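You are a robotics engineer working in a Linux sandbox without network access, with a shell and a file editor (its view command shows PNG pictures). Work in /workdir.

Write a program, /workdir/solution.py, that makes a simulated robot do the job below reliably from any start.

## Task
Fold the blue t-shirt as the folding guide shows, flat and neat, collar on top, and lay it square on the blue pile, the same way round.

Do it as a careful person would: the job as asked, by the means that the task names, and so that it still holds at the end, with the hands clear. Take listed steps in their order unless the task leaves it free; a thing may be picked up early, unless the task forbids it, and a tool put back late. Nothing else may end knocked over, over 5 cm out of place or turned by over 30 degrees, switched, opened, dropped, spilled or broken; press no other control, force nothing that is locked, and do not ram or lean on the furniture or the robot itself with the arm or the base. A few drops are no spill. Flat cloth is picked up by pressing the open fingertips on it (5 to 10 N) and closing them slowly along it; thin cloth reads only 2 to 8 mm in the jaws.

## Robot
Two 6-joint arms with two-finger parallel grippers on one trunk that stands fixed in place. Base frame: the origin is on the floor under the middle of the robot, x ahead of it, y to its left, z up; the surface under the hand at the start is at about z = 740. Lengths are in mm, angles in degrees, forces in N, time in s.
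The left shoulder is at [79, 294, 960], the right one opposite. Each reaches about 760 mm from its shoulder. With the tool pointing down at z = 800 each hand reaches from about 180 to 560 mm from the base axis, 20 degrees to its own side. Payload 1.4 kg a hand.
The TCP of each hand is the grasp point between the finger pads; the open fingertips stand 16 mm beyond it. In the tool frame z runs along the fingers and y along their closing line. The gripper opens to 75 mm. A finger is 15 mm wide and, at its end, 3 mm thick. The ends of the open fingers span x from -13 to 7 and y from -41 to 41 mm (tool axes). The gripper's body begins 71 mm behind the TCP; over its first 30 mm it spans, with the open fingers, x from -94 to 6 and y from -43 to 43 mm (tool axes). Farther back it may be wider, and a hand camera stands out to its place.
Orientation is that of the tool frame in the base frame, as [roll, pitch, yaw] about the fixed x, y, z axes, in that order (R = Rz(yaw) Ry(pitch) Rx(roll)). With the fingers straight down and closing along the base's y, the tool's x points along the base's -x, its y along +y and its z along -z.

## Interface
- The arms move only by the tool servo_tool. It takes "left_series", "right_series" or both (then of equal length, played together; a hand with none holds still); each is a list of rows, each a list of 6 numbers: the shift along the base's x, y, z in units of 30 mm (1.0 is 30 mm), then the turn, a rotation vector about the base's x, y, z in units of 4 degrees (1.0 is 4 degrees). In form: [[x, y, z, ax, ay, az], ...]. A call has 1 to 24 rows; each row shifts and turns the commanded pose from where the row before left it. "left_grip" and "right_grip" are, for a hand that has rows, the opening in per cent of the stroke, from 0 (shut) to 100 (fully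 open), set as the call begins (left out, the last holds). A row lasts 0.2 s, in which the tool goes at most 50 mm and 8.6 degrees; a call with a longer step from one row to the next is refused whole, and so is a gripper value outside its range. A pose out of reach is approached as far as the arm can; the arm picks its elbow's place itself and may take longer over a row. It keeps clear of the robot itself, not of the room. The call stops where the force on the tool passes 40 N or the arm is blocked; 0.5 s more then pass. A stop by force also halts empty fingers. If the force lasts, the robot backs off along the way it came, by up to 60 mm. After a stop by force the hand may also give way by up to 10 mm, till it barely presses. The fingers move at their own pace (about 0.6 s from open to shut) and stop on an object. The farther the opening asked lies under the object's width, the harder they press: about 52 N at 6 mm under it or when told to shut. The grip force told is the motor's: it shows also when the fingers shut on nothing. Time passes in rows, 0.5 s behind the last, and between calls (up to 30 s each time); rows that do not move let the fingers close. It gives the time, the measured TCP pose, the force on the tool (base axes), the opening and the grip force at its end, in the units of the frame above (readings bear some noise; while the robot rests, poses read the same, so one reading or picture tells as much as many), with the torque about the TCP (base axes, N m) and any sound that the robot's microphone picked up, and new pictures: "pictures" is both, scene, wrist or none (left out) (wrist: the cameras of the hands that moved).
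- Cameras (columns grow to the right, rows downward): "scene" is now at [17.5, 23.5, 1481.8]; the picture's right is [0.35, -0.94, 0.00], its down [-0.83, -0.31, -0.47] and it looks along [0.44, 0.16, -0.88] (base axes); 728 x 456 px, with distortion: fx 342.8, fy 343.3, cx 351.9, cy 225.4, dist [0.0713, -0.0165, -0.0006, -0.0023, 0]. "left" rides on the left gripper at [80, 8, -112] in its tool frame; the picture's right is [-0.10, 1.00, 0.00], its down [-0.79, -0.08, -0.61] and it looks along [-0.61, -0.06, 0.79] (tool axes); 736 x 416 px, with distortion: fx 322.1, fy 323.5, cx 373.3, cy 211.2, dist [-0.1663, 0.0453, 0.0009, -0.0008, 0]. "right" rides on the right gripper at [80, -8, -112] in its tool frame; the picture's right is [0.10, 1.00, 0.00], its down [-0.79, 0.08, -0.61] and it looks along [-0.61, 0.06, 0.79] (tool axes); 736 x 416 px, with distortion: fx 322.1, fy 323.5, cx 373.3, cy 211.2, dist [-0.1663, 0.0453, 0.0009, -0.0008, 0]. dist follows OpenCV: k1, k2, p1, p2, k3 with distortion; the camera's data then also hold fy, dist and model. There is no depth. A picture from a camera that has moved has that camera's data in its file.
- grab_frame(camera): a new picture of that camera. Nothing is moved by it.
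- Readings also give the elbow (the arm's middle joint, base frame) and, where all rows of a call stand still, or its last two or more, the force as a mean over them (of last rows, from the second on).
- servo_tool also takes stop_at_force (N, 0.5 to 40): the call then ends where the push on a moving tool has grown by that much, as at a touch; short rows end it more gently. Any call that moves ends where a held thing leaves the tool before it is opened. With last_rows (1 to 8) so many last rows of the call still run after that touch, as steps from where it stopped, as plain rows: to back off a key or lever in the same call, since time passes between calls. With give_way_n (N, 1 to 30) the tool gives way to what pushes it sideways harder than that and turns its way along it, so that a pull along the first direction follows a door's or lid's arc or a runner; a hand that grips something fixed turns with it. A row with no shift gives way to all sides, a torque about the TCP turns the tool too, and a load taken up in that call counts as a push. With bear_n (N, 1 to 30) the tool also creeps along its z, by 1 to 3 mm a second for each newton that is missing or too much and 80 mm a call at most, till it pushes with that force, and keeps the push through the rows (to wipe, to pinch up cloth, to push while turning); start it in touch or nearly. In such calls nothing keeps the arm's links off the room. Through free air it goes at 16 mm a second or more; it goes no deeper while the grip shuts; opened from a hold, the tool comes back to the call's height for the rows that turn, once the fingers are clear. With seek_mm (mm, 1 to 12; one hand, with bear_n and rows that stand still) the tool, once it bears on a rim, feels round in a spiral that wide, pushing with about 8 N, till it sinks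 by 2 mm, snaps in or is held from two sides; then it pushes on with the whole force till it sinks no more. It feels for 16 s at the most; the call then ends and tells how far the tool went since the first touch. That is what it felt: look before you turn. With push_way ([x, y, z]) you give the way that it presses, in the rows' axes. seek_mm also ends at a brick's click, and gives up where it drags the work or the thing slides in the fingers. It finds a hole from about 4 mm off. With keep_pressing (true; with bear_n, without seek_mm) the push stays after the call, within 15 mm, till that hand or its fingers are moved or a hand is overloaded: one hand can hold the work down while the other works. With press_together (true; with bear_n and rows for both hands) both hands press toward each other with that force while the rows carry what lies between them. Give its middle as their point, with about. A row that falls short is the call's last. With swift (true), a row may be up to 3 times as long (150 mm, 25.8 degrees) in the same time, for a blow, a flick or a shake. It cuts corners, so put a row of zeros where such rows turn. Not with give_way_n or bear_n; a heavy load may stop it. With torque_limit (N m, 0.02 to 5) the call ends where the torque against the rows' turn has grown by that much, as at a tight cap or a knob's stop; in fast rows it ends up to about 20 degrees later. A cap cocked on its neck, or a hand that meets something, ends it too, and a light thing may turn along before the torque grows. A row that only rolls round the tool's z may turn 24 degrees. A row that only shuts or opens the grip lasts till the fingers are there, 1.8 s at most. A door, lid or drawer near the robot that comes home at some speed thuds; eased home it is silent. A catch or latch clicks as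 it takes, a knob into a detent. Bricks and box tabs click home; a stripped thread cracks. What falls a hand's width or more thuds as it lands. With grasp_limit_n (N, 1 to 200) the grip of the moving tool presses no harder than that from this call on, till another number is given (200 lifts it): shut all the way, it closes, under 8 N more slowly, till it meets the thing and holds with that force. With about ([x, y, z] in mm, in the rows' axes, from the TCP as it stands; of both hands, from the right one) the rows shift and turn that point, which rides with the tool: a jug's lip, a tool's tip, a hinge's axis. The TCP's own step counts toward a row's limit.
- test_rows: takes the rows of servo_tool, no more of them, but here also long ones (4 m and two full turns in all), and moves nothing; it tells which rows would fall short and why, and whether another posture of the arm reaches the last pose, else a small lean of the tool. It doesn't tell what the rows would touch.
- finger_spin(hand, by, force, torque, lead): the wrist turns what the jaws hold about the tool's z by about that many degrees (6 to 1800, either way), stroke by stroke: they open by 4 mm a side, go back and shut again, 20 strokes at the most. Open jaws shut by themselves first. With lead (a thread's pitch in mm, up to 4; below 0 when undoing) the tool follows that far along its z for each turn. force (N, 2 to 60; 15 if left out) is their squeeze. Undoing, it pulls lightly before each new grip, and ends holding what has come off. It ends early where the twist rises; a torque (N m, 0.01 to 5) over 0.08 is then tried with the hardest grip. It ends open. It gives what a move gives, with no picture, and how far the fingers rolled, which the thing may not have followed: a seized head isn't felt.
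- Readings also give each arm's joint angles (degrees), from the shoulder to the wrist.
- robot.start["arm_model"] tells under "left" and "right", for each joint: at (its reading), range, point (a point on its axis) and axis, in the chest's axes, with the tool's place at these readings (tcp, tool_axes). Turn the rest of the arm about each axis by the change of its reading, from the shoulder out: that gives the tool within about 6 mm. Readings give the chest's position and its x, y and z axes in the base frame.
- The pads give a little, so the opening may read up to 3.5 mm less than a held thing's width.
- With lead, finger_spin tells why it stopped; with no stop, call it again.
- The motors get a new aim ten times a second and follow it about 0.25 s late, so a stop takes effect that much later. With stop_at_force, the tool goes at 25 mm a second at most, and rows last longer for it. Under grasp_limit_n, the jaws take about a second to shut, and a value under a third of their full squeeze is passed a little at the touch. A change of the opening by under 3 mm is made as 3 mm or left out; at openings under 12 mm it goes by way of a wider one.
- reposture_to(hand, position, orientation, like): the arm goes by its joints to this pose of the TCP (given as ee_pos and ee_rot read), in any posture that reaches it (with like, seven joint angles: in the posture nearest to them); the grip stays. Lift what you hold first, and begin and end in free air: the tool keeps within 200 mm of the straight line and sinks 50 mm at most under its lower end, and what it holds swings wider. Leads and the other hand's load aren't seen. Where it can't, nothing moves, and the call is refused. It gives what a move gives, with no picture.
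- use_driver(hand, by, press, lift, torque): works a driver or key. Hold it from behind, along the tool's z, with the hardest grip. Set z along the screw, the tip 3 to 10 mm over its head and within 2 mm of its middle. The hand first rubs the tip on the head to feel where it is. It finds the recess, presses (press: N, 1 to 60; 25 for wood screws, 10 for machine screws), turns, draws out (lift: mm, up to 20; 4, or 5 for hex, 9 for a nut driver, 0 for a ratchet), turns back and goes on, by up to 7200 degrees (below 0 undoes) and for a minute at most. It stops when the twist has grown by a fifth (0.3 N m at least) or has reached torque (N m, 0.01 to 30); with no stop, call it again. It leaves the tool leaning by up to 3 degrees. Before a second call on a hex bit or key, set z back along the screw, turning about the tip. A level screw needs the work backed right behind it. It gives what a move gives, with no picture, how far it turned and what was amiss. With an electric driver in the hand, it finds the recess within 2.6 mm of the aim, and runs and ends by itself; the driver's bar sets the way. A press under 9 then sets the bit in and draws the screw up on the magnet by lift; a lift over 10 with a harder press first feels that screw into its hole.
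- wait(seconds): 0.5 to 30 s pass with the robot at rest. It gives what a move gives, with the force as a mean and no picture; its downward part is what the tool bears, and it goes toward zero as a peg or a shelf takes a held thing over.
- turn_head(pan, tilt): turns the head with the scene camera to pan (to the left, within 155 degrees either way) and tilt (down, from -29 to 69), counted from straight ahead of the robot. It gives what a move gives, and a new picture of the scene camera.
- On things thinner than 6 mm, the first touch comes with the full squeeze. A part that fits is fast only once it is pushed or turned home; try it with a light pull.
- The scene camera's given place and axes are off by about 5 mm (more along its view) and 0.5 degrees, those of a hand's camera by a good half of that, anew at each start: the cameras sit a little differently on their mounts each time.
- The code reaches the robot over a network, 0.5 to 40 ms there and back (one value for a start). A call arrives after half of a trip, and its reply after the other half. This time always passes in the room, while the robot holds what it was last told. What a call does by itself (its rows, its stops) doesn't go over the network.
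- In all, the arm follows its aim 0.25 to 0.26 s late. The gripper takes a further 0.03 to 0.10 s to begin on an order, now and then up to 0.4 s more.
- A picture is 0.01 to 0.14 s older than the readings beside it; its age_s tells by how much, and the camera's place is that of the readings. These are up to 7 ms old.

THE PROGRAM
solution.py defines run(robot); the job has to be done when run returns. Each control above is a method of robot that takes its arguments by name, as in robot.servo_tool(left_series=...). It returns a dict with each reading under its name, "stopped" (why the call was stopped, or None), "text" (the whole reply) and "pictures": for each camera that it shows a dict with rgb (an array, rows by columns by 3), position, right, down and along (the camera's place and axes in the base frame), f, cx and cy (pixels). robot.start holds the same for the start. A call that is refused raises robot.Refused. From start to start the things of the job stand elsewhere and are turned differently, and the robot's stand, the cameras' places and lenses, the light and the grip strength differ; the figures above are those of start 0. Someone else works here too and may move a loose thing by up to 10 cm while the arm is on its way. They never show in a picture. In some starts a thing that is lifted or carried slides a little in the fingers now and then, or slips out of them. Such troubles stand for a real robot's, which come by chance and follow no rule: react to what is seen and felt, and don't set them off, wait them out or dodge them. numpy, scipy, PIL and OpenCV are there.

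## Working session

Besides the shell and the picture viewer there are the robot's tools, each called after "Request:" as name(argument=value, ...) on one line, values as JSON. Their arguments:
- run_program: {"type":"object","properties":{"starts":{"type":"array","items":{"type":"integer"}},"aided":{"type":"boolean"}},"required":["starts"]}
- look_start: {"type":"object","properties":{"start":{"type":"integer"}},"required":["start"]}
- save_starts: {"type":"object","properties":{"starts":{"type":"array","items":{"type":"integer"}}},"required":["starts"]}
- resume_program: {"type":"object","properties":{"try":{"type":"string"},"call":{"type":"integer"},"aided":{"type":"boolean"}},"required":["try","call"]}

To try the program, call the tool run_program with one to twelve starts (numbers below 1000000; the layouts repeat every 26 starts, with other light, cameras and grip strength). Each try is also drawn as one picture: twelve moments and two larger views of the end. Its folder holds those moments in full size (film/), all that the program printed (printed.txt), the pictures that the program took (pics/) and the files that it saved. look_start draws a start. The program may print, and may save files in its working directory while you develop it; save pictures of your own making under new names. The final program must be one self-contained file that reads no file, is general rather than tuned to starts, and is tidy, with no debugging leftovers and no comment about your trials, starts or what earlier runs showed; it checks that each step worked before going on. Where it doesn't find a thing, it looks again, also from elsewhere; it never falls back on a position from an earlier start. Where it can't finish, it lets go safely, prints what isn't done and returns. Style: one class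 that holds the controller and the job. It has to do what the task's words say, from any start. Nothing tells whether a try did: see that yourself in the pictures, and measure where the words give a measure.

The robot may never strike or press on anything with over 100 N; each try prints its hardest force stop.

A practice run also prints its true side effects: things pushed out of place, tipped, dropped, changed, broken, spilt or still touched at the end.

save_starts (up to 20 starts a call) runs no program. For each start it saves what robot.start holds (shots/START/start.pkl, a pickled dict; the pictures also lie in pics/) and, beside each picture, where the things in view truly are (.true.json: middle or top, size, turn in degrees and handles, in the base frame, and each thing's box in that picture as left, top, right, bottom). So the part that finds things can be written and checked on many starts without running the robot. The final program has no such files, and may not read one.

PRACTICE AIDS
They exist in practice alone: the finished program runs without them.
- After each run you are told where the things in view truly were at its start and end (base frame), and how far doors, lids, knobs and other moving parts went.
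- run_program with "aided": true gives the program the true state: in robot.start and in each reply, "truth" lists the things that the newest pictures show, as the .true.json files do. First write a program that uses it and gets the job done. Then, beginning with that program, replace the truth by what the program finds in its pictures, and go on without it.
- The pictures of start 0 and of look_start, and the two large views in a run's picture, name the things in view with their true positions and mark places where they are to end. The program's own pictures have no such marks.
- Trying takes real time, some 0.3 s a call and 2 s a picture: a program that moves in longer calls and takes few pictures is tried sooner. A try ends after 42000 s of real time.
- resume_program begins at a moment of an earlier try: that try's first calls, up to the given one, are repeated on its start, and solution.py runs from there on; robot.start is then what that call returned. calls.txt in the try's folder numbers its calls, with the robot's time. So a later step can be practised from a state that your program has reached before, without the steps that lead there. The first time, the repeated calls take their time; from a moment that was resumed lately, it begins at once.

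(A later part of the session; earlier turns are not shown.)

```bash
cd /workdir/dev && cat acts.py
```

```text
    def see_shirt(self):
        """Finds the shirt and the pile, with the head turned another way if need be."""
        for pan, tilt in ((15, 55), (-30, 55), (0, 45), (-8, 62)):
            self.look()
            if self.pile and self.find_shirt() > 0.4:
                return
            self.state = self.robot.turn_head(pan=pan, tilt=tilt)
        raise Failed('the shirt or the pile is not to be seen')

    def rim(self, side, first=-30, last=440):
        """The edge of one half of the shirt, in the shirt's frame and mirrored to the left."""
        points = into(self.shirt, self.scene.edge)
        points = points.real + 1j * side * points.imag
        return points[(points.real > first) & (points.real < last) & (points.imag > 40) & (points.imag < 290)]

    def on_shirt(self, side, point):
        return out_of(self.shirt, complex(point.real, side * point.imag))

    def see_packet(self, heading):
        """Finds the folded shirt on the table: its frame near a heading, its size, and its cloth in that frame."""
        self.look(4)
        mask = cv2.morphologyEx(self.scene.bare, cv2.MORPH_OPEN, disc(3))
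        count, labels, stats, _ = cv2.connectedComponentsWithStats(mask)
        if count < 2:
            raise Failed('the folded shirt is not to be seen')
        cloth = self.scene.grid[labels == 1 + stats[1:, cv2.CC_STAT_AREA].argmax()]
        (x, y), _, angle = cv2.minAreaRect(np.float32(xy(cloth)))
        frame = complex(x, y), max(turn(angle + np.arange(4) * 90), key=lambda h: (h / heading).real)
        low, high = [complex(*np.percentile(xy(into(frame, cloth)), share, 0)) for share in (3, 97)]
        frame = out_of(frame, (low + high) / 2), frame[1]
        self.packet = SimpleNamespace(frame=frame, size=(high - low) / 0.94, cloth=into(frame, cloth))

    # ---- handling cloth ----

    def press(self, paths, force, **options):
        """Leads the hands through their poses while they bear down on what is under them."""
        done = self.move(paths, bear_n=force, push_way=[0, 0, -1], **options)
        for hand in paths:
            self.aim[hand] = self.shifted(hand, rise=self.measured(hand)[0][2] - self.aim[hand][0][2] - 4 * done)
        return done

    def touch(self, hands):
        """Lowers the hands, step by step, till they rest on what is under them."""
        for _ in range(16):
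            loads = {hand: self.state[hand + '_ft_force'][2] for hand in hands}
            hands = [hand for hand, load in loads.items() if not 5 < load < 15]
            if not hands:
                return True
            self.move({hand: [self.shifted(hand, rise=np.clip((loads[hand] - 10) / 3, -3, 1.5))] for hand in hands})
        return False

    def pinch(self, grips, bite, opening, tilt, thickness=3):
        """Pinches cloth by an edge: one finger pins it, bite away from the edge, and the other one comes in to it,
        kept low by the tilt. grips gives each hand's (edge, outward normal, heading, pitch). Gives the places that
        are pinned, or None if the cloth is not there as the head saw it."""
        def over(hand, height):
            edge, normal, heading, pitch = grips[hand]
            return pose(edge - normal * (bite - half.real), level + height, heading, pitch * heading - tilt * normal)

        half = opening / 2 * turn(tilt)
        level = max(half.imag + 1, thickness - half.imag)
        paths = {hand: self.swing(hand, self.easy(hand, *parts(*over(hand, 110)))) + [over(hand, 24)] for hand in grips}
        if not self.move(paths, opening=opening, pictures='wrist'):
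            return None
        pictures = self.state['pictures']
        lags = {hand: (self.measured(hand)[0] - self.aim[hand][0]) * [0.5, 0.5, 1] for hand in grips}
        for touched in (False, True):               # the felt height of the table sharpens what the pictures tell
            found = {hand: self.locate(hand, pictures[hand], grip[0]) for hand, grip in grips.items()}
            if min(match for _, match in found.values()) < 0.75:
                return None
            for hand, (shift, _) in found.items():
                self.correct(hand, np.r_[xy(shift), 0])
            if touched and max(abs(shift) for shift, _ in found.values()) < 6:
                break
            paths = {hand: [self.shifted(hand, rise=16), over(hand, 16)] * touched for hand in grips}
            for hand in grips:
                position, rotation = over(hand, 4 if touched else 12)
                paths[hand].append((position - lags[hand], rotation))
            if not (self.move(paths, speed=100) and self.touch(grips)):
                return None
            for hand in grips:
                self.correct(hand, [0, 0, parts(*self.measured(hand))[1] - level])
        places = {hand: parts(*self.measured(hand))[0] - grip[1] * half.real for hand, grip in grips.items()}
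        paths = {hand: [self.shifted(hand, heading * 3 * (pitch < 0) - normal * half.real, -0.6 * half.imag)]
                 for hand, (_, normal, heading, pitch) in grips.items()}
        if not (self.press(paths, 11, speed=40, opening=0, rest=1, grasp_limit_n=45) and self.holds(grips, -1)):
            self.stay(grips, 2, opening=0, grasp_limit_n=200)
        return places

    def pitch_for(self, hand, place, heading, lean, pitches):
        """The first of these pitches at which a hand reaches a place on the table, if any."""
        beyond = place + 15 * unit(place - SHOULDER[hand])
        for pitch in pitches:
            descent = [pose(beyond, height, heading, lean + pitch * heading) for height in (30, 0)]
            if self.solve(hand, descent) is not None:
                return pitch
        return None

    def let_go(self, hands):
        self.stay(hands, 1, opening=max(22, *[min(75, self.state[hand + '_gripper_width']) for hand in hands]))
        self.move({hand: [self.easy(hand, *parts(*self.shifted(hand, rise=45)))] for hand in hands}, speed=100)
        self.park(hands)

    def slide(self, places, shift, opening):
        """Presses open fingertips on the shirt and draws it along the table."""
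        paths = {}
        for hand, place in places.items():
            far = max(place, place + shift, key=lambda point: abs(point - SHOULDER[hand]))
            stance = parts(*self.easy(hand, far, 0, unit(far - SHOULDER[hand])))[2:]
            paths[hand] = self.swing(hand, self.easy(hand, place, 70, *stance)) + [pose(place, 11, *stance)]
        if self.move(paths, opening=opening) and self.touch(places):
            self.press({hand: [self.shifted(hand, shift)] for hand in places}, 6, speed=60)
        self.park(list(places))
        self.shirt = self.shirt[0] + 0.7 * shift, self.shirt[1]
        self.see_shirt()

    def hem_x(self):
        return min(self.on_shirt(side, 80j).real + self.offset[hand][0] for hand, side in SIDE.items())

    def catch(self):
        """A place on the foot of what stands on the tips of the collar, if anything does."""
        other = cv2.morphologyEx(1 - (self.scene.table | self.scene.cloth), cv2.MORPH_OPEN, disc(8))
        other = into(self.shirt, self.scene.grid[other > 0])
        other = other[(abs(other.real - 460) < 60) & (abs(other.imag) < 200)]
        if abs(other.real + 1j * abs(other.imag) - COLLAR[1]).min(initial=np.inf) > 8.5:
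            return None
        return out_of(self.shirt, other[(other.real + abs(other.imag - other.imag.mean())).argmin()])

    def free_collar(self):
        """Holds the shirt down and eases the guide off its collar, which would drag it along."""
        foot = self.catch()
        for depth in (24, 36):
            if self.catch() is None:
                return
            pusher, holder = sorted(HANDS, key=lambda hand: abs(foot - SHOULDER[hand]))
            hem = self.on_shirt(SIDE[holder], 55 + 45j)
            hover, hold = [self.easy(holder, hem, height, self.shirt[1]) for height in (70, 11)]
            height, *stance = self.low(pusher, foot + depth, 20, unit(foot - SHOULDER[pusher]), 0j)
            push = [pose(foot + 0.3 * (height - 20) + step, height, *stance) for step in (-20, depth, -20)]
            above = self.easy(pusher, foot - 20, height + 40, *stance)
            if (self.move({holder: self.swing(holder, hover) + [hold]}, opening=75) and self.touch([holder])
                    and self.move({pusher: self.swing(pusher, above)}, opening=60)):
                self.move({pusher: push}, speed=60)
            self.park([pusher])
            self.park([holder])
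            self.see_shirt()

    def make_room(self, places, opening, slack):
        """Draws the shirt away, by places near its shoulders, if its hem lies too near the robot's base."""
        for allowed in (slack, 7):
            short = HEM_X - self.hem_x()
            if short <= allowed:
                return
            points = [out_of(self.shirt, place) for place in places]
            hands = HANDS if len(points) == 2 else [HANDS[int(points[0].imag < 0)]]
            self.slide(dict(zip(hands, points)), short + 5, opening)

    def draw_near(self):
        """Draws the spread shirt nearer, by places near its hem, if it lies far."""
        spare = self.hem_x() - max(HEM_X + 25, self.table_edge() + 25)
        if spare > 25:
            self.slide({hand: self.on_shirt(side, 50 + 115j) for hand, side in SIDE.items()}, -spare, 50)

    # ---- sides and sleeves in ----

    def low(self, hand, tip, height, heading, lean):
        """A pose just over the cloth, leaning as its reach asks for and high enough for the hand's camera."""
        lean = parts(*self.easy(hand, tip, 50, heading, lean))[3]
        return max(height, 40 - pose(tip, 0, heading, lean)[1][2] @ CAMERA), heading, lean

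    def turn_in(self, hand, edge, normal, goal, goal_normal, grip, height, back=0):
        """Takes the cloth by an edge and carries that edge over to a goal, like a page. Tells whether it got there."""
        place = edge - normal * (grip[0] - grip[1] / 2)
        heading, last = [1j * n * np.sign((1j * n).real) for n in (normal, goal_normal)]
        pitches = np.interp(place.real, [200, 290], [-18, 0]), 0, 10, 20, 30, 36, 42
        pitch = self.pitch_for(hand, place, heading, -grip[2] * normal, pitches)
        places = None if pitch is None else self.pinch({hand: (edge, normal, heading, pitch)}, *grip)
        if places is None or not self.holds([hand]):
            return False
        start = places[hand]
        end = out_of((goal, goal_normal), np.conj(into((edge, normal), start)))
        drop, _, lean = self.low(hand, end + 15 * goal_normal, height, last, min(pitch, 0) * last - back * goal_normal)
        way, path = (end - start) / self.shirt[1], []
        for share in np.arange(1, 11) / 10:
            gone = complex(way.real * min(1, 3 * share), way.imag * (0.35 * (1 - np.cos(np.pi * share)) + 0.3 * share))
            arch = 0.4 * abs(way) * np.sin(np.pi * share) + drop * share
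            path.append(self.easy(hand, start + self.shirt[1] * gone, arch, heading * (last / heading) ** share,
                                  pitch * heading * (1 - share) + lean * share))
        return self.move({hand: path}, speed=200) and self.holds([hand], 0.5)

    def draw(self, hand, shift):
        tip, *stance = parts(*self.shifted(hand, shift))
        self.move({hand: [pose(tip, *self.low(hand, tip, *stance))]}, speed=120)

    def lay_off(self, hand, shift):
        """Lets an edge go and brushes it down."""
        self.stay([hand], 1, opening=22)
        self.draw(hand, shift)

    def fold_corner(self, side):
        hand = HANDS[side < 0]
        for bite, opening, tilt in ((26, 36, 3), (28, 42, 7), (35, 30, 0), (32, 48, 4), (44, 40, 2), (0, 0, 0)):
            corner = max(self.rim(side, -30, 90), key=lambda point: point.imag - 0.4 * point.real, default=0j)
            if corner.imag < 118 and self.halves[side] is None:
                return
            if not opening:
                raise Failed('the hem\'s corner cannot be folded in')
            outward = 1j * side * self.shirt[1]
            tab = max(16, NEAREST - self.on_shirt(side, 165j).real, NEAREST - self.on_shirt(side, 30j).real)
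            edge = self.on_shirt(side, corner + 6 - 4j if corner.real > 20 and corner.imag < 158 else tab + 165j)
            gap = abs(along(out_of(self.pile, ring(FOLDED, FOLDED))) - edge).min()
            grip = max(bite, opening + 34 - gap), opening, tilt
            goal = self.on_shirt(side, tab + 1j * (2 * HEM_CREASE - 165))
            if self.turn_in(hand, edge, outward, goal, -outward, grip, 24, 10):
                self.lay_off(hand, -15 * outward)
            self.let_go([hand])
            self.halves[side] = None
            self.see_shirt()

    def find_cuff(self, side):
        """A point on the cuff near its outer end, and the cuff's direction, in the terms of rim."""
        rim, cuff = self.rim(side, 170, 400), unit(BODY[2] - BODY[3])
        tip = max(rim, key=lambda point: point.imag + 0.15 * point.real, default=0j)
        gap = abs(rim - tip)
        hem = rim[(gap > 18) & (gap < 80) & (rim.real < tip.real - 0.5 * gap)]
        if len(hem) < 10:
            return BODY[3] + 31 * cuff, cuff
        run = cuff * np.sqrt(unit(np.sum(((hem - hem.mean()) / cuff) ** 2)))
        return hem.mean() + run * (((tip - hem.mean()) / run).real + 35), run

    def fold_sleeve(self, side):
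        hand, cuff = HANDS[side < 0], unit(BODY[2] - BODY[3])
        for grip in ((16, 28, 0), (18, 30, 0), (24, 38, 6), (35, 30, 0)):
            edge, run = self.find_cuff(side)
            goal = np.conj(BODY[3] + 35 * cuff) + 2j * (SLEEVE_CREASE + 14)
            origin, inward = self.shirt[0], -1j * side * self.shirt[1]
            skew = turn(np.interp(abs(self.on_shirt(side, edge) - SHOULDER[hand]), [520, 620], [0, -45]))
            normal, last = [self.on_shirt(side, n) - origin for n in (-1j * run * skew, np.conj(-1j * cuff * skew))]
            edge, goal = self.on_shirt(side, edge), self.on_shirt(side, goal)
            if self.turn_in(hand, edge, normal, goal, last, grip, 34 - 7 * side):
                self.look()
                rim = self.rim(side, 190, 410)
                widths = (rim.imag + 0.08 * (400 - rim.real))[rim.imag < 140]
                slack = 2 * (np.percentile(widths, 70) - SLEEVE_CREASE) if len(widths) > 10 else 30
                self.draw(hand, np.clip(slack, 14, 50) * inward)
                self.lay_off(hand, 15 * inward)
            self.let_go([hand])
            self.see_shirt()
            if np.sum(self.rim(side, 170, 400).imag > 170) < 15:
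                return
        raise Failed('a sleeve cannot be folded in')

    def fold_side(self, side):
        self.fold_corner(side)
        self.fold_sleeve(side)
        self.fold_corner(side)                      # in case it fell back
        rim = self.rim(side, 20, 400)
        slope, width = np.polyfit(rim.real, rim.imag, 1) if len(rim) > 50 else (0, SLEEVE_CREASE)
        self.halves[side] = [1j * width, 420 + 1j * (width + 420 * slope)]
< truncated lines 260-303 >
...:
                break
            half += 3
            self.carry(half, way[-1:])
        return half

    def fold_hem(self):
        lift, drop = 200, 34
        for grip in ((28, 36, 2, 7), (30, 40, -2, 7), (32, 44, 7, 7), (38, 32, 0, 7)):
            self.make_room([385], 30, 7)
            places = [self.on_shirt(side, 1j * max(self.halves[side][0].imag - 24, 54)) for side in (1, -1)]
            held = self.take_end(*places, -1, grip, 0.9)
            if held:
                break
            self.see_shirt()
        else:
            raise Failed('the hem cannot be taken')
        (middle, half), heading = held, self.shirt[1]
        top = middle + (240 - middle.real) * heading
        half = self.carry_taut(half, [(middle, heading, 70, 10), (top, heading, lift, 20)])
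        self.look()
        cloth = into((top, heading), self.scene.grid[cv2.morphologyEx(self.scene.bare, cv2.MORPH_OPEN, disc(2)) > 0])
        cloth = cloth[(abs(cloth.imag) < 160) & (cloth.real < 425)]
        if len(cloth) < 1000:
            raise Failed('the collar is not to be seen')
        origin = np.percentile(cloth.real, 99.9) - 442
        shoulders = np.percentile(cloth.imag[cloth.real > origin + 370], [1, 99])
        if np.ptp(shoulders) > 150:
            heading = heading * unit(origin + 390 + 1j * shoulders.mean())
        fold, end = origin + 215, origin + HEM_END - grip[0]
        first, last = complex(-fold, lift), complex(end - fold, drop)
        spokes = [(first * (last / first) ** share, 20 - 40 * share) for share in np.arange(1, 9) / 8]
        way = [(top + (fold + spoke.real) * heading, heading, spoke.imag, lean) for spoke, lean in spokes]
        half = self.carry_taut(half, way[:6])
        self.carry(half, way[6:])
        self.stay(HANDS, 1, opening=24)
        self.carry(half, [(top + (end + 20) * heading, heading, drop, -20)])
        self.park()
        self.see_packet(heading)
        if abs(self.packet.size - PACKET) > 55:
            raise Failed('the hem did not come to lie at the collar')

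    # ---- turn over, on the pile ----

    def turn_round(self):
        """Turns the folded shirt on the table, under the left hand's spread fingertips, till its fold lies far."""
        goal = max(332, self.table_edge() + 90) + 125j, turn(172)
        for slack in (1, 1, 1.2, 1.5):
            middle, heading = self.packet.frame
            angle = (np.angle(goal[1] / heading, deg=True) + 120) % 360 - 120
            if abs(angle) < 14 * slack and abs(middle - goal[0]) < 28 * slack:
                return
            shift, arm = goal[0] - middle, middle - SHOULDER['left']
            shift += unit(shift) * min(14, 0.3 * abs(shift))
            pitch, windup = [np.interp(abs(arm), [465, 500, 570], values) for values in ([0, 15, 32], [105, 55, 35])]
            angle = min(1.07 * angle + np.copysign(13, angle), windup + 108 + np.angle((arm + shift) / arm, deg=True))
            first = unit(arm) * turn(-min(angle / 2, windup))

            def stage(height, share, back=0):
                way = first * turn(angle * share - back)
                return pose(middle + shift * share, height, way, pitch * max(0, 1 - 2 * share) * way)

            above = self.swing('left', self.easy('left', middle, 80, first, pitch * first))
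            if self.move({'left': above + [stage(20, 0)]}, opening=75) and self.touch(['left']):
                level = parts(*self.aim['left'])[1]
                untwist = stage(level, 1, np.copysign(13, angle))       # the upper layers run ahead of the lower ones
                self.press({'left': [stage(level, share) for share in np.arange(1, 13) / 12] + [untwist]}, 6)
            self.park(['left'])
            self.see_packet(goal[1])
        raise Failed('the folded shirt cannot be turned round')

    def plan_push(self, goal, gap):
        """The right hand's poses for the one push on a side of the pile that brings it nearest to a goal, and where
        the pile gets to. Between the spread fingers it goes the way that it faces, so it is steered like a cart."""
        def beside(frame, away, height):
            tip, outward = out_of(frame, contact + away * normal), normal * frame[1]
            if normal == -1:
                return pose(tip, height, -outward, -38 * outward)
            arm = tip - SHOULDER['right']
            lean = np.interp(abs(arm) + 0.4 * height, [450, 600], [0, 34]) * unit(arm) - 12 * outward
            sideways = (lean / outward).imag
            return pose(tip + 0.9j * sideways * outward, height + 0.65 * abs(sideways), outward, lean)

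        sides = [1j, -1, -1j] + [1] * (self.pile_height == PILE_HEIGHT)     # never over the laid shirt
        normals, bends, swerves, lengths, shares = np.meshgrid(
            sides, np.r_[np.linspace(-0.2, 0.2, 9), -0.5, -0.35, 0.35, 0.5], np.linspace(-0.27, 0.27, 7),
            np.arange(15, 400, 8), np.linspace(0, 1, 7), indexing='ij')
        headings = self.pile[1] * turn(lengths * shares * (bends + swerves * (1 - shares)))
        origins = self.pile[0] - normals * lengths / 6 * (headings.cumsum(-1) - (headings + self.pile[1]) / 2)
        misses = np.hypot(abs(origins - goal[0]), 160 * abs(headings - goal[1]))
        misses = (misses + 25 * abs(bends) + 15 * abs(swerves))[..., -1]
        pushes = [kind + (misses[kind].argmin(),) for kind in np.ndindex(misses.shape[:3])]
        for push in sorted(pushes, key=lambda push: misses[push]):
            normal, frames = normals[push][0], list(zip(origins[push], headings[push]))
            aside = 112 * bends[push][0] + 42 * swerves[push][0]
            contact = normal * complex(abs(110 * normal.real + 88 * normal.imag), aside)
            path = ([beside(frames[0], gap, height) for height in (120, 8)] + [beside(frame, 0, 12) for frame in frames]
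                    + [beside(frames[-1], 28, height) for height in (12, 130)])
            nearest = min((position + rotation @ part)[0] for position, rotation in path for part in (CAMERA, WRIST))
            if nearest > 232 and self.solve('right', path) is not None:
                return path, frames[-1]
        raise Failed('the pile is out of reach')

    def pile_near(self, goal, slack):
        return abs(self.pile[0] - goal[0]) < slack and abs(np.angle(self.pile[1] / goal[1], deg=True)) < slack / 2

    def push(self, path):
        """Feels for the table beside the pile and pushes its lowest shirt. Tells whether the hand got to the end."""
        self.correct('right', -self.offset['right'])
        if not (self.move({'right': self.swing('right', path[0])}, opening=75)
                and self.move({'right': path[1:2]}, speed=110) and self.touch(['right'])):
            return False
        felt = parts(*self.measured('right'))[1] - 38 * abs(path[1][1][2, 1])
        if felt > 17:
            return False
        self.correct('right', [0, 0, felt])
        return self.move({'right': path[1:]}, speed=110)

    def shift_pile(self, goal, arrived):
        """Pushes the pile along the table toward a goal till it has arrived, within a slack that grows."""
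        stops = 0
        for slack in np.linspace(22, 38, 7):
            if arrived(slack):
                return
            if stops == 2:
                break
            path, end = self.plan_push(goal, 54 + 20 * stops)
            if abs(end[0] - self.pile[0]) < 30 and abs(end[0] - goal[0]) > 40:      # no room to steer: back up
                path, end = self.plan_push((goal[0] - 200j * np.sign(goal[0].imag + 330), goal[1]), 54 + 20 * stops)
            if self.push(path):
                self.pile = end
            else:
                stops += 1
            self.park(['right'])
            self.look()
        raise Failed('the pile cannot be pushed to its place')

    def take_fold(self):
        """Takes the folded shirt by both ends of its fold. Gives the grips' middle, half their span and its length."""
        for grip in ((32, 44, 13, 6), (34, 46, 9, 6), (36, 48, 12, 6), (36, 46, 4, 6)):
            self.see_packet(self.packet.frame[1])
            frame, cloth = self.packet.frame, self.packet.cloth
            end = np.percentile(cloth.real, 1) - 2
            band = cloth.imag[abs(cloth.real - end - 20) < 4]
            held = self.take_end(*out_of(frame, end + 1j * np.array([band.min() + 22, band.max() - 22])), 1, grip, 3)
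            if held:
                return held[0], held[1] + 6, cloth.real.max() - end
        raise Failed('the folded shirt cannot be taken')

    def laying(self, length, end, aside=0, lead=0):
        """The way on which the hanging shirt's collar is drawn onto the pile's far end and the rest is laid down."""
        lean = np.interp(self.pile[0].real, [295, 345], [5, 22])
        steps = ((145, length + 25, 0), (145, length - 55, 0), (85, length - 70, 0.2), (20, length - 118, 0.4),
                 (-42, 56, 0.8), (end, 24, 1))
        return [(out_of(self.pile, out + 1j * (7 + aside) * (1 - 0.7 * share)), self.pile[1], PILE_HEIGHT + height,
                 share * lean, lead * 1j ** (1 + share)) for out, height, share in steps]

    def pile_in_reach(self, slack):
        """Whether both hands reach over the pile, and it leaves them room at the folded shirt."""
        try:
            self.abreast(82, self.laying(PACKET.real, -105))
        except Failed:
            return False
        return (abs(out_of(self.pile, 145 + 74j) - SHOULDER['left']) < 660 + 1.2 * slack
                and self.packet.frame[0].imag - out_of(self.pile, ring(FOLDED, FOLDED)).imag.max() > 200)

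    def collar_miss(self, bare):
        """By how much the collar's end of the shirt that is being laid lies beyond and to the left of its place, and
        by how many degrees it is turned. bare is the pile's edge as it was without the shirt."""
        view = self.view(self.robot.grab_frame(camera='scene')['pictures']['scene'], PILE_HEIGHT + 5)
        new, edge = cKDTree(xy(bare)).query(xy(view.edge))[0] > 4, into(self.pile, view.edge)
        collar = edge.real[(abs(edge.imag) < 60) & (abs(edge.real - 120) < 60)]
        sides = edge.imag[new & (abs(edge.imag) < 170) & (abs(edge.real - 120) < 55)]
        if len(collar) == 0:
            return 0, 0, 0
        left, right = sides.max(initial=80), sides.min(initial=-80)
        if self.sample(view, view.cloth | view.table, out_of(self.pile, 100 + 1j * np.arange(65, 110))).mean() < 0.5:
            left = right + 190                      # the left hand hides that shoulder
        model = along(ring(COLLAR, COLLAR) - COLLAR[-1], 3)
        necks, angles = np.meshgrid(np.arange(80, 140, 2)[:, None] + 1j * np.arange(-44, 45, 2), np.arange(-14, 15))
        guesses = out_of((necks[..., None], turn(angles[..., None])), model[model.real > -0.5])
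        gaps = cKDTree(xy(edge)).query(xy(guesses), distance_upper_bound=8)[0].clip(0, 8).mean(-1)
        return np.median(collar) - 105, (left + right) / 2, angles.flat[gaps.argmin()] * (gaps.min() < 4.5)

    def lay_on_pile(self):
        """Lifts the shirt by its fold, so that it turns over, lays it on the pile face up and draws it straight."""
        middle, half, length = self.take_fold()
        bare = self.view(self.scene.picture, PILE_HEIGHT + 5).edge
        heading, end, aside, lead = -self.packet.frame[1], -66, 0, 0
        self.carry(half, [(middle + out * heading, heading, height, 0)
                          for out, height in ((-20, 110), (-30, 180), (-30, PILE_HEIGHT + length + 25))])
        for allowed in (1, 1.2, np.inf):            # one grip may be deeper than the other, which skews the shirt
            way = self.laying(length, end, aside, lead)
            half = self.carry_taut(self.carry_taut(half, way[:1]), way[1:])
            beyond, left, angle = self.collar_miss(bare)
            if max(abs(left) / 32, abs(angle) / 13) < allowed:
                break
            self.carry(half, way[-2::-1])
            aside, lead = aside - 0.7 * (left - angle), lead - 0.9 * angle - 0.1 * left
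        for share in (0.8, 0.8, 1, 1, 1, 1):
            hands = into(self.pile, np.mean([parts(*self.measured(hand))[0] for hand in HANDS])).real
            pull = max(0, share * (0.75 * max(beyond, 2 * beyond - 6) + 0.25 * (hands - LAID_END)))
            shift = 0.3 * (3.5 * angle - left) * (abs(angle) > 2)
            if pull < 2 and abs(left) < 5 and abs(angle) < 4:
                break
            pull = min(pull, end.real - LAID_END + 17)
            swerve = np.clip(0.4 * (left + shift), -pull - 3, pull + 3)
            end, lead = complex(end.real - pull, np.clip(end.imag + shift, -12, 12)), lead - swerve
            if not self.move(self.abreast(half, self.laying(length, end, aside, lead)[-1:]), speed=60):
                break
            beyond, left, angle = self.collar_miss(bare)
        self.stay(HANDS, 1, opening=32)
        back = -np.clip(self.pile[0].real - 305, 0, 10) * self.pile[1]
        self.move({hand: [self.shifted(hand, back, 14)] for hand in HANDS}, speed=90)
        self.park()
        beyond, left, angle = self.collar_miss(bare)
        under, self.pile_height = self.pile, PILE_HEIGHT + 22
        seen = self.look()
        self.pile, self.uppermost = under, (into(under, self.pile[0]), self.pile[1] / under[1])
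        if not seen or abs(self.uppermost[0] - PRINT_LEAD) > 35 or max(abs(beyond), abs(left), 1.5 * abs(angle)) > 17:
            raise Failed('the shirt did not come to lie square on the pile')

    def put_pile_back(self):
        if self.home:
            self.shift_pile(self.home, lambda slack: self.pile_near(self.home, slack))

    def work(self):
        self.park()
        self.state = self.robot.turn_head(pan=-8, tilt=62)
        self.see_shirt()
        self.free_collar()
        self.draw_near()
        self.make_room([375 + 115j, 375 - 115j], 50, 0)
        self.fold_side(1)
        self.fold_side(-1)
        self.fold_hem()
        self.turn_round()
        self.home = self.pile
        x = np.clip(self.pile[0].real - 50, 320, 400)
        self.shift_pile((x - 200j, turn((x - 400) / 15)), self.pile_in_reach)
        self.lay_on_pile()
        self.put_pile_back()

    def give_up(self):
        """Sets down what the hands hold, takes them away and puts the pile back."""
        for hand in HANDS:
            self.aim[hand] = self.measured(hand)
        held = [hand for hand in HANDS if self.state[hand + '_gripper_width'] < 20]
        if held:
            down = {hand: [self.shifted(hand, rise=min(0, 110 - parts(*self.aim[hand])[1]))] for hand in held}
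            self.move(down, speed=100)
            self.stay(held, 1, opening=30)
        self.park()
        self.put_pile_back()

    def run(self):
        for step, undone in ((self.work, 'The job is not finished:'), (self.give_up, 'Tidying up is not finished:')):
            try:
                return step()
            except (Failed, self.robot.Refused) as trouble:
                print(undone, trouble)
```

```bash
cd /workdir/dev && sed -n 255,308p acts.py
```

```text
        self.fold_sleeve(side)
        self.fold_corner(side)                      # in case it fell back
        rim = self.rim(side, 20, 400)
        slope, width = np.polyfit(rim.real, rim.imag, 1) if len(rim) > 50 else (0, SLEEVE_CREASE)
        self.halves[side] = [1j * width, 420 + 1j * (width + 420 * slope)]

    # ---- hem up to the collar ----

    def take_end(self, left, right, end, grip, least):
        """Pinches the near (-1) or far (1) end of the cloth at two places and tries the grips with a small lift.
        Gives their middle and half their distance, or None."""
        across, grips = unit(left - right), {}
        normal = -1j * end * across
        for (hand, side), edge in zip(SIDE.items(), (left, right)):
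            pitch = self.pitch_for(hand, edge - normal * (grip[0] - grip[1] / 2), -side * across, -grip[2] * normal,
                                   (25 if abs(left - right) > 134 else 30, 30, 34, 38, 42))
            if pitch is None:
                return None
            grips[hand] = edge, normal, -side * across, pitch
        places = self.pinch(grips, *grip)
        if places and self.holds(HANDS, least):
            middle, half = (places['left'] + places['right']) / 2, abs(places['left'] - places['right']) / 2
            up, down = [self.abreast(half, [(middle, -1j * across, height, 0)]) for height in (34, 12)]
            if self.move(up, speed=150) and self.holds(HANDS, 0.8 * least):
                return middle, half
            self.move(down, speed=150)
        return self.let_go(HANDS)

    def abreast(self, half, way):
        """Poses of the hands side by side. Each step of the way is (middle, heading, height, forward lean) and may
        add by how much the left hand leads (forward + i up) and the right one lags."""
        def place(hand, side, middle, heading, height, lean, lead=0j):
            return self.easy(hand, middle + side * (lead.real + 1j * half) * heading, height + side * lead.imag,
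                             -1j * side * heading, (lean - 30j * side) * heading)

        return {hand: [place(hand, side, *step) for step in way] for hand, side in SIDE.items()}

    def carry(self, half, way):
        if not self.move(self.abreast(half, way), speed=150):
            raise Failed('the hands were stopped while carrying the shirt')

    def carry_taut(self, half, way):
        """Carries, then draws the hands apart till the cloth holds them back. Gives half their new span."""
        def span(place):
            return np.linalg.norm(place('left')[0] - place('right')[0])

        self.carry(half, way)
        for _ in range(4):
            if span(self.aim.get) - span(self.measured) > 6:
                break
            half += 3
            self.carry(half, way[-1:])
        return half
```

```bash
cd /workdir/dev && cat core.py
```

```text
"""Folds the blue t-shirt as the guide shows and lays it on the blue pile.

Points on the table are complex numbers x + iy (mm). A frame is a pair (origin, heading): in the shirt's frame the real
part runs from the hem to the collar and the imaginary part to the left. Heights count from the table.
"""
from types import SimpleNamespace

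import cv2
import numpy as np
from scipy.optimize import least_squares
from scipy.spatial import cKDTree
from scipy.spatial.transform import Rotation

TABLE = 740.0
FINGERTIP = 16.0                                    # beyond the TCP
NEAREST = 208.0                                     # the least x at which a hand works clear of the robot's base
HEM_X = 218.0                                       # the least x at which the hem can be taken
HANDS = ('left', 'right')
SIDE = {'left': 1, 'right': -1}
SHOULDER = {'left': 60 + 300j, 'right': 60 - 300j}
JOINTS = [0, 1, 3, 4, 5, 6]                         # the third of the seven readings is no joint
CAMERA = np.array([80, 0, -112])                    # the parts of a hand that stand out most, in the tool's frame
WRIST = np.array([-44, 0, -130])

# The left half of the spread shirt, from the hem's corner round the sleeve to the middle of the collar.
BODY = [165j, 261 + 165j, 250 + 204j, 333 + 256j, 342 + 253j, 394 + 166j]
COLLAR = [429 + 78j, 444 + 54j, 433 + 28j, 430]
# The left half of a folded shirt, from its middle.
FOLDED = [-115, -113 + 80j, -100 + 89j, 84 + 89j, 104 + 51j, 93 + 26j, 90]
PILE_HEIGHT = 60.0
PACKET = 222 + 182j                                 # the folded shirt's length and width
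HEM_CREASE, SLEEVE_CREASE = 83, 91                  # the aims for the side folds, from the shirt's middle line
PRINT_LEAD = 20                                     # how much nearer to the collar its print lies than on the pile
LAID_END = -90                                      # where the hands end on the pile, from its middle
HEM_END = 395                                       # the aim for the hem, from where it lay


class Failed(Exception):
    """A step that could not be done."""


def turn(degrees):
    return np.exp(1j * np.radians(degrees))


def unit(z):
    return z / abs(z)


def out_of(frame, points):
    return frame[0] + frame[1] * points


def into(frame, points):
    return (points - frame[0]) / frame[1]


def xy(points):
    return np.stack([np.real(points), np.imag(points)], -1)


def lifted(points, height):
    return np.stack(np.broadcast_arrays(np.real(points), np.imag(points), TABLE + height), -1)


def ring(left, right):
    return np.r_[left, np.conj(right)[::-1]]


def along(polygon, step=1.0):
    """Points all round a closed polygon."""
    return np.concatenate([np.linspace(a, b, max(1, int(abs(b - a) / step)), endpoint=False)
                           for a, b in zip(polygon, np.roll(polygon, -1))])


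def disc(radius):
    return cv2.getStructuringElement(cv2.MORPH_ELLIPSE, (2 * int(round(radius)) + 1,) * 2)


def pose(tip, height, heading, lean=0j):
    """The TCP's pose with the fingertips at a place. The fingers close across the heading; lean tells where to and by
    how many degrees they point away from straight down."""
    rotation = (Rotation.from_rotvec([np.imag(lean), -np.real(lean), 0], degrees=True)
                * Rotation.from_rotvec([0, 0, np.angle(heading)])).as_matrix() @ np.diag([-1.0, 1.0, -1.0])
    return lifted(tip, height) - FINGERTIP * rotation[:, 2], rotation


def parts(position, rotation):
    """The tip, height, heading and lean of a pose."""
    tip, fingers = position + FINGERTIP * rotation[:, 2], rotation[:, 2]
    lean = np.degrees(np.arctan2(np.hypot(*fingers[:2]), -fingers[2])) * np.exp(1j * np.arctan2(fingers[1], fingers[0]))
    roll = pose(0j, 0, 1, lean)[1].T @ rotation
    return complex(*tip[:2]), tip[2] - TABLE, complex(roll[0, 0], -roll[1, 0]), lean


class ShirtFolder:
    def __init__(self, robot):
        self.robot = robot
        self.state = robot.start
        self.offset = {hand: np.zeros(3) for hand in HANDS}     # a hand's reading less its place as the head sees it
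        self.aim = {hand: self.measured(hand) for hand in HANDS}
        self.arms = {hand: {key: np.array(value) for key, value in robot.start['arm_model'][hand].items()}
                     for hand in HANDS}
        self.chest = np.array([0.0, 0.0, robot.start['chest position'][2]])
        self.scene = self.shirt = self.packet = self.pile = None
        self.home = None                            # the pile's own place, once it has been moved
        self.pile_height = PILE_HEIGHT
        self.uppermost = 0j, 1                      # the frame of the pile's uppermost shirt in the pile's frame
        self.halves = {1: BODY, -1: BODY}           # each half's outline; None while it is being folded

    # ---- the arms' geometry ----

    def forward(self, hand, angles):
        """The tool's position and rotation, and a point on and the direction of each joint's axis."""
        arm = self.arms[hand]
        rotation, shift, points, axes = np.eye(3), self.chest - self.offset[hand], [], []
        turns = Rotation.from_rotvec(arm['axis'][JOINTS] * (angles - arm['at'][JOINTS])[:, None], degrees=True)
        for point, axis, step in zip(arm['point'][JOINTS], arm['axis'][JOINTS], turns.as_matrix()):
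            points.append(rotation @ point + shift)
            axes.append(rotation @ axis)
            shift = shift + rotation @ (point - step @ point)
            rotation = rotation @ step
        return rotation @ arm['tcp'] + shift, rotation @ arm['tool_axes'].T, np.array(points), np.array(axes)

    def solve(self, hand, poses):
        """The joint angles at the last of these poses, or None if one of them is out of easy reach."""
        low, high = self.arms[hand]['range'][JOINTS].T + np.array([[3], [-3]])
        low[2] = 20
        bearing = np.angle(complex(*poses[0][0][:2]) - SHOULDER[hand], deg=True)
        angles = np.array([-SIDE[hand] * bearing, 40, 100, 40, 90, 0])
        for position, rotation in poses:
            for _ in range(25):
                p, r, points, axes = self.forward(hand, angles)
                error = np.r_[position - p, 200 * Rotation.from_matrix(rotation @ r.T).as_rotvec()]
                if np.linalg.norm(error) < 0.5:
                    break
                jacobian = np.vstack([np.cross(axes, p - points).T, 200 * axes.T])
                step = np.degrees(np.linalg.solve(jacobian.T @ jacobian + 100 * np.eye(6), jacobian.T @ error))
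                angles = np.clip(angles + step * min(1, 25 / np.abs(step).max()), low, high)
            else:
                return None
        return angles

    def swing(self, hand, goal, start=None, steps=4):
        """Poses that lead evenly, by the joints, to a goal, from a start or else from where the hand is."""
        a, b = self.solve(hand, [start or self.aim[hand]]), self.solve(hand, [goal])
        if a is None or b is None:
            return [goal] * steps
        return [self.forward(hand, a + (b - a) * i / steps)[:2] for i in range(1, steps)] + [goal]

    def easy(self, hand, tip, height, heading, lean=0j):
        """That pose, leaning away from the shoulder as much more as its reach asks for."""
        outward = unit(tip - SHOULDER[hand])
        for extra in range(0, 81, 5):
            if self.solve(hand, [pose(tip + 10 * outward, height, heading, lean + extra * outward)]) is not None:
                return pose(tip, height, heading, lean + extra * outward)
        raise Failed('a place is out of the %s hand\'s reach' % hand)

    # ---- motion ----

    def measured(self, hand):
        return (self.state[hand + '_ee_pos'] - self.offset[hand],
                Rotation.from_euler('xyz', self.state[hand + '_ee_rot'], degrees=True).as_matrix())

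    def correct(self, hand, error):
        self.offset[hand] = self.offset[hand] + error
        self.aim[hand] = self.aim[hand][0] - error, self.aim[hand][1]

    def holds(self, hands, least=0.9):
        return all(least < self.state[hand + '_gripper_width'] < 9.5 for hand in hands)

    def shifted(self, hand, shift=0j, rise=0):
        return self.aim[hand][0] + np.r_[xy(shift), rise], self.aim[hand][1]

    def move(self, paths, speed=245, rest=0, opening=None, pictures='none', **options):
        """Leads the hands through their poses together. Tells whether they got to the end."""
        rows, aim = {hand: [] for hand in paths}, dict(self.aim)
        for goals in zip(*paths.values()):
            steps = [np.r_[p - aim[hand][0], Rotation.from_matrix(r @ aim[hand][1].T).as_rotvec(degrees=True)]
                     for hand, (p, r) in zip(paths, goals)]
            seconds = max(max(np.linalg.norm(s[:3]) / speed, np.linalg.norm(s[3:]) / 42) for s in steps)
            count = max(1, int(np.ceil(seconds / 0.2)))
            for hand, step, goal in zip(paths, steps, goals):
                rows[hand] += [list(step / count / [30, 30, 30, 4, 4, 4])] * count
                aim[hand] = goal
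        if opening is not None:
            options.update({hand + '_grip': opening / 0.75 for hand in paths})
        rows = {hand + '_series': series + [[0] * 6] * rest for hand, series in rows.items()}
        total = len(next(iter(rows.values())))
        for first in range(0, total, 24):
            self.servo(pictures=pictures if first + 24 >= total else 'none', **options,
                       **{name: series[first:first + 24] for name, series in rows.items()})
            if self.state['stopped'] or 'out of reach' in self.state['text']:
                self.aim.update({hand: self.measured(hand) for hand in paths})
                return False
        self.aim = aim
        return True

    def servo(self, **arguments):
        self.state = self.robot.servo_tool(**arguments)

    def stay(self, hands, rows, **options):
        return self.move({hand: [self.aim[hand]] for hand in hands}, rest=rows - 1, **options)

    def park(self, hands=HANDS):
        """Takes the hands up and aside, out of the head's view of the work; singly, if they are in each other's way."""
        places = {'left': pose(260 + 470j, 194, turn(20)), 'right': pose(200 - 600j, 194, turn(-30))}
        for group in [hands] + [[hand] for hand in hands[::-1]] + [hands]:
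            paths = {}
            for hand in group:
                tip, height, heading, lean = parts(*self.aim[hand])
                up = self.easy(hand, tip, max(height, 130), heading, lean)
                paths[hand] = [up] + self.swing(hand, places[hand], up)
            if self.move(paths) and len(group) == len(hands):
                return
        raise Failed('an arm cannot be taken aside')

    # ---- seeing ----

    @staticmethod
    def project(picture, points):
        rays = points - picture['position']
        depth = np.maximum(rays @ picture['along'], 1e-3)
        x, y = rays @ picture['right'] / depth, rays @ picture['down'] / depth
        k1, k2, p1, p2, k3 = picture['dist']
        r2 = x * x + y * y
        gain = 1 + r2 * (k1 + r2 * (k2 + r2 * k3))
        column = picture['f'] * (x * gain + 2 * p1 * x * y + p2 * (r2 + 2 * x * x)) + picture['cx']
        row = picture['fy'] * (y * gain + p1 * (r2 + 2 * y * y) + 2 * p2 * x * y) + picture['cy']
        return [np.where(r2 < 3, value, -1e4).astype(np.float32) for value in (column, row)]

    def view(self, picture, height, corner=120 - 760j, size=760 + 1320j, grain=1.5):
        """A picture laid onto a level plane, with masks of blue cloth and bare table and the edge between them."""
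        def blueness(image):
            return (image[..., 2] - image[..., 0]) / (image.sum(-1) + 15)

        grid = corner + np.arange(0, size.real, grain)[:, None] + 1j * np.arange(0, size.imag, grain)
        column, row = self.project(picture, lifted(grid, height))
        image = cv2.GaussianBlur(picture['rgb'].astype(np.float32), (0, 0), 0.7)
        counts, levels = np.histogram(blueness(image), np.arange(0.11, 0.4, 0.01))
        cloth_level = levels[counts.argmax()] + 0.005 if counts.max() > 300 else 0.2
        inside = (column > 1) & (row > 1) & (column < image.shape[1] - 2) & (row < image.shape[0] - 2)
        image = cv2.remap(image, column, row, cv2.INTER_LINEAR)
        blue, light = blueness(image) - cloth_level, image.mean(-1)
        core = cv2.morphologyEx(np.uint8((blue > -0.11) & inside), cv2.MORPH_OPEN, disc(3 / grain))
        table = cv2.morphologyEx(np.uint8((blue < -0.285) & inside & (light > 35)), cv2.MORPH_OPEN, disc(2 / grain))
        cloth = np.uint8(blue > -0.21) & cv2.dilate(core, disc(4 / grain))
        rim = (cloth > cv2.erode(cloth, disc(1))) & (cv2.dilate(table, disc(6 / grain)) > 0)
        return SimpleNamespace(picture=picture, height=height, corner=corner, grain=grain, grid=grid, blue=blue,
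                               light=light, cloth=cloth, table=table, edge=grid[rim])

    @staticmethod
    def fill(view, polygon):
        mask = np.zeros(view.cloth.shape, np.uint8)
        return cv2.fillPoly(mask, [np.int32(np.round(xy((polygon - view.corner) / view.grain)[:, ::-1]))], 1)

    @staticmethod
    def sample(view, image, points):
        index = np.float32(xy(np.atleast_2d(points - view.corner) / view.grain))
        return cv2.remap(np.float32(image), index[..., 1], index[..., 0], cv2.INTER_LINEAR)

    @staticmethod
    def fit(edge, model, frame, reaches=(20, 12, 8, 5)):
        """Moves a frame till its model lies on the edge. Also gives the share of the model that has edge on it."""
        def moved(x):
            return frame[0] + complex(x[0], x[1]), frame[1] * turn(x[2] / 4)

        tree, x = cKDTree(xy(model)), np.zeros(3)
        for reach in reaches:
            near = edge[tree.query(xy(into(moved(x), edge)))[0] < reach]
            if len(near) < 20:
                return frame, 0.0
            x = least_squares(lambda x: np.r_[tree.query(xy(into(moved(x), near)))[0], 0.03 * x], x,
                              loss='soft_l1', f_scale=2, max_nfev=20).x
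        return moved(x), np.mean(cKDTree(xy(into(moved(x), edge))).query(xy(model))[0] < 4)

    def search(self, view, outline, known, headings):
        """The frame in which an outline covers cloth best. known tells which places round the outline count."""
        grain, reach = 4 * view.grain, 340
        size, middle = int(reach / grain), complex(outline.real.max() + outline.real.min()) / 2
        image = cv2.copyMakeBorder((np.float32(view.cloth) - view.table)[::4, ::4], *[size] * 4, cv2.BORDER_CONSTANT)
        steps = np.arange(-size, size + 1) * grain
        best = (-np.inf, None)
        for heading in headings:
            shape = np.zeros((2 * size + 1,) * 2, np.uint8)
            cv2.fillPoly(shape, [np.int32(np.round(xy((outline - middle) * heading / grain)[:, ::-1])) + size], 1)
            places = (steps[:, None] + 1j * steps) / heading + middle
            weight = (2.0 * shape - cv2.dilate(shape, disc(4))) * known(places)
            _, score, _, (j, i) = cv2.minMaxLoc(cv2.matchTemplate(image, np.float32(weight), cv2.TM_CCORR))
            if score > best[0]:
                best = score, (view.corner + grain * complex(i, j) - middle * heading, heading)
        return best[1]

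    def find_print(self, view):
        """The frame of a folded shirt that lies face up, from the white words and the yellow bar under them."""
        solid = cv2.morphologyEx(view.cloth, cv2.MORPH_CLOSE, disc(20 / view.grain))
        marks = np.uint8(view.blue < -0.12) & cv2.erode(solid, disc(12 / view.grain))
        count, labels = cv2.connectedComponents(cv2.dilate(marks, disc(10 / view.grain)))
        best = (0, None)
        headings = self.pile[1] * turn(np.arange(-60, 61, 3)) if self.pile else turn(np.arange(-180, 180, 3))
        for label in range(1, count):
            mark = (labels == label) & (marks > 0)
            points = view.grid[mark]
            if not 900 < len(points) * view.grain ** 2 < 6000:
                continue
            if best[1] is None and self.pile_height > PILE_HEIGHT and abs(points.mean() - self.pile[0]) < 100:
                ahead = into(self.pile, points).real        # by the upper word, should a ridge hide the bar
                best = 0, (points[ahead > ahead.max() - 30], self.pile[1], 13)
            blue = view.blue[mark]
            for heading in headings:
                local = into((points.mean(), heading), points)
                bar = local.real < np.percentile(local.real, 1) + 10
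                score = bar.sum() * (blue[bar].mean() < blue[~bar].mean() + 0.03)
                if 65 < np.ptp(local.imag[bar]) < 105 and 50 < np.ptp(local.real) < 90 and score > best[0]:
                    best = score, (points[bar], heading, 65)
        if best[1] is None:
            return None
        line, heading, to_middle = best[1]
        heading = heading * np.sqrt(unit(-np.sum(((line - line.mean()) / heading) ** 2)))
        return line.mean() + (to_middle - 5j) * heading, heading

    def pile_mask(self, view):
        """What the pile hides in a view."""
        eye = view.picture['position'] - [0, 0, TABLE]
        foot, outline = complex(*eye[:2]), out_of(self.pile, ring(FOLDED, FOLDED))
        rings = [foot + (outline - foot) * (eye[2] - view.height) / max(eye[2] - height, 10)
                 for height in (0, self.pile_height)]
        hull = cv2.convexHull(np.float32(xy(np.concatenate(rings))))[:, 0]
        return cv2.dilate(self.fill(view, hull[:, 0] + 1j * hull[:, 1]), disc(14 / view.grain))

    def look(self, height=3):
        """A new view of the table from the head, with the pile blanked out. Tells whether the pile was seen."""
        picture = self.robot.grab_frame(camera='scene')['pictures']['scene']
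        seen = self.find_print(self.view(picture, self.pile_height, grain=2))
        if seen:
            self.pile = out_of(seen, into(self.uppermost, 0)), seen[1] / self.uppermost[1]
        view = self.scene = self.view(picture, height)
        if self.pile:
            pile = self.pile_mask(view)
            view.bare = view.cloth & (1 - pile)
            view.edge = view.edge[self.sample(view, pile, view.edge)[0] == 0]
        return seen is not None

    def table_edge(self):
        """The x of the table's near edge."""
        table = (self.scene.table > 0) & (abs(self.scene.grid.imag) < 350)
        bright = self.scene.light > 0.7 * np.median(self.scene.light[table])
        return np.percentile(self.scene.grid.real[table & bright], 0.5)

    def find_shirt(self):
        """Finds the shirt's frame in the newest view, by those parts of its outline that are known."""
        def known(points):
            return np.all([(side * points.imag < 60) | (half is not None) for side, half in self.halves.items()], 0)

        outline = ring(*[list(self.halves[side] or [90j]) + COLLAR for side in (1, -1)])
        model = along(outline)
        model, share = model[known(model)], 0
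        if self.shirt:
            frame, share = self.fit(self.scene.edge, model, self.shirt)
        if share < 0.7:
            headings = self.shirt[1] * turn(np.arange(-36, 37, 6)) if self.shirt else turn(np.arange(-180, 180, 6))
            other, better = self.fit(self.scene.edge, model, self.search(self.scene, outline, known, headings))
            if better > share:
                frame, share = other, better
        if share > 0.4:
            self.shirt = frame
        return share

    def locate(self, hand, picture, point):
        """Matches a hand's picture with the head's round a point: the shift between them, and how well they agree."""
        def signed(view):
            return np.where(view.cloth, 1.0, -1.0 * cv2.dilate(view.table, disc(3)))

        size, slack = 60, 45
        near = self.view({**picture, 'position': picture['position'] - self.offset[hand]}, self.scene.height,
                         point - size * (1 + 1j), (2 * size + 0.5) * (1 + 1j), 1)
        bell = np.exp(-0.5 * (np.arange(-size, size + 1) / 30) ** 2)
        patch = np.float32(signed(near) * (1 - self.pile_mask(near)) * np.outer(bell, bell))
        steps = np.arange(-size - slack, size + slack + 1)
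        far = self.sample(self.scene, signed(self.scene), point + steps[:, None] + 1j * steps)
        shifts = np.arange(-slack, slack + 1)[:, None] + 1j * np.arange(-slack, slack + 1)
        scores = cv2.matchTemplate(cv2.GaussianBlur(far, (0, 0), 1.5), patch, cv2.TM_CCORR) - 0.3 * abs(shifts) ** 2
        return -shifts.flat[scores.argmax()], scores.max() / max(np.abs(patch).sum(), 500)
```

```bash
cd /workdir/dev && python3 fe.py ../runs/075_* ; cat score.py; cat fe.py; grep -n -i "stopped\|force" ../runs/075_start796/printed.txt | head; ls ../runs/075_start796
```

```text
"""score.py dirs: the true outline against the top slab, at each look from the laying on"""
import sys,numpy as np,ast
def sc(l):
    a,b=l.split(' look ')[1].split(' PILE '); t=ast.literal_eval(a); P=ast.literal_eval(b)
    if not t or not P: return 'unseen'
    o=complex(*P[0][0]); h=np.exp(1j*np.radians(P[0][1]+90))
    C=np.array([(complex(*c[:2])-o)/h for c in t['corners']]); m=C.mean()
    C=C[np.argsort(np.angle((C-m)))]  # near right, far right, far left, near left
    ax=(C[1]+C[2]-C[0]-C[3])/2; ay=(C[2]+C[3]-C[0]-C[1])/2
    n=((complex(*t['neck'][:2])-o)/h-m)/(ax/abs(ax))
    far=max(C.real.max(),((complex(*t['neck'][:2])-o)/h).real+9)-114.5; near=-114.5-C.real.min(); L=C.imag.max()-94.5; R=-94.5-C.imag.min(); ln=abs(ax)/2+n.real+9
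    bad=max(abs(far),abs(near),abs(L),abs(R),abs(ln-225),abs(abs(ay)-185),abs(n.imag))
    return '%3dx%3d y %3d rot %3d far %3d near %3d L %3d R %3d neck %3d worst %2d top %d'%(ln,abs(ay),m.imag,np.angle(ax,deg=True),far,near,L,R,n.imag,bad,t['top_z'])
if __name__=='__main__':
  al='-a' in sys.argv
  for d in [a for a in sys.argv[1:] if a[0]!='-']:
    T=open(d+'/log.txt').read()
    if 'STAGE lay_on_pile' not in T: print(d[-12:],'not laid'); continue
    L=[l for l in T.split('STAGE lay_on_pile')[1].split('\n') if ' look ' in l]
    for l in (L[1:] if al else L[-1:]): print(d[-12:],l.split()[0],sc(l))
"""fe.py dirs: top views of the ends against the true top slab"""
import sys,ast; sys.path.insert(0,'/workdir/dev')
from rep import *
T=[]
for d in sys.argv[1:]:
    A=looks(d); L=[l for l in A if l['stage']=='lay_on_pile']
    if len(L)<3: continue
    t=box(crop(L[-1]['f'],fr(L[-2]['pile']),812,290,250,0.95),225,185,0.95); cv2.putText(t,d[-3:],(2,14),0,0.5,(255,0,0),2); T.append(t)
T+=[T[0]*0]*(-len(T)%4)
Image.fromarray(np.vstack([np.hstack(T[i:i+4]) for i in range(0,len(T),4)])).save('/tmp/l.png')
calls.txt
film
film.png
log.txt
pics
printed.txt
solution.py
state_003.pkl
state_017.pkl
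state_036.pkl
state_063.pkl
state_079.pkl
state_110.pkl
state_116.pkl
state_125.pkl
state_155.pkl
```

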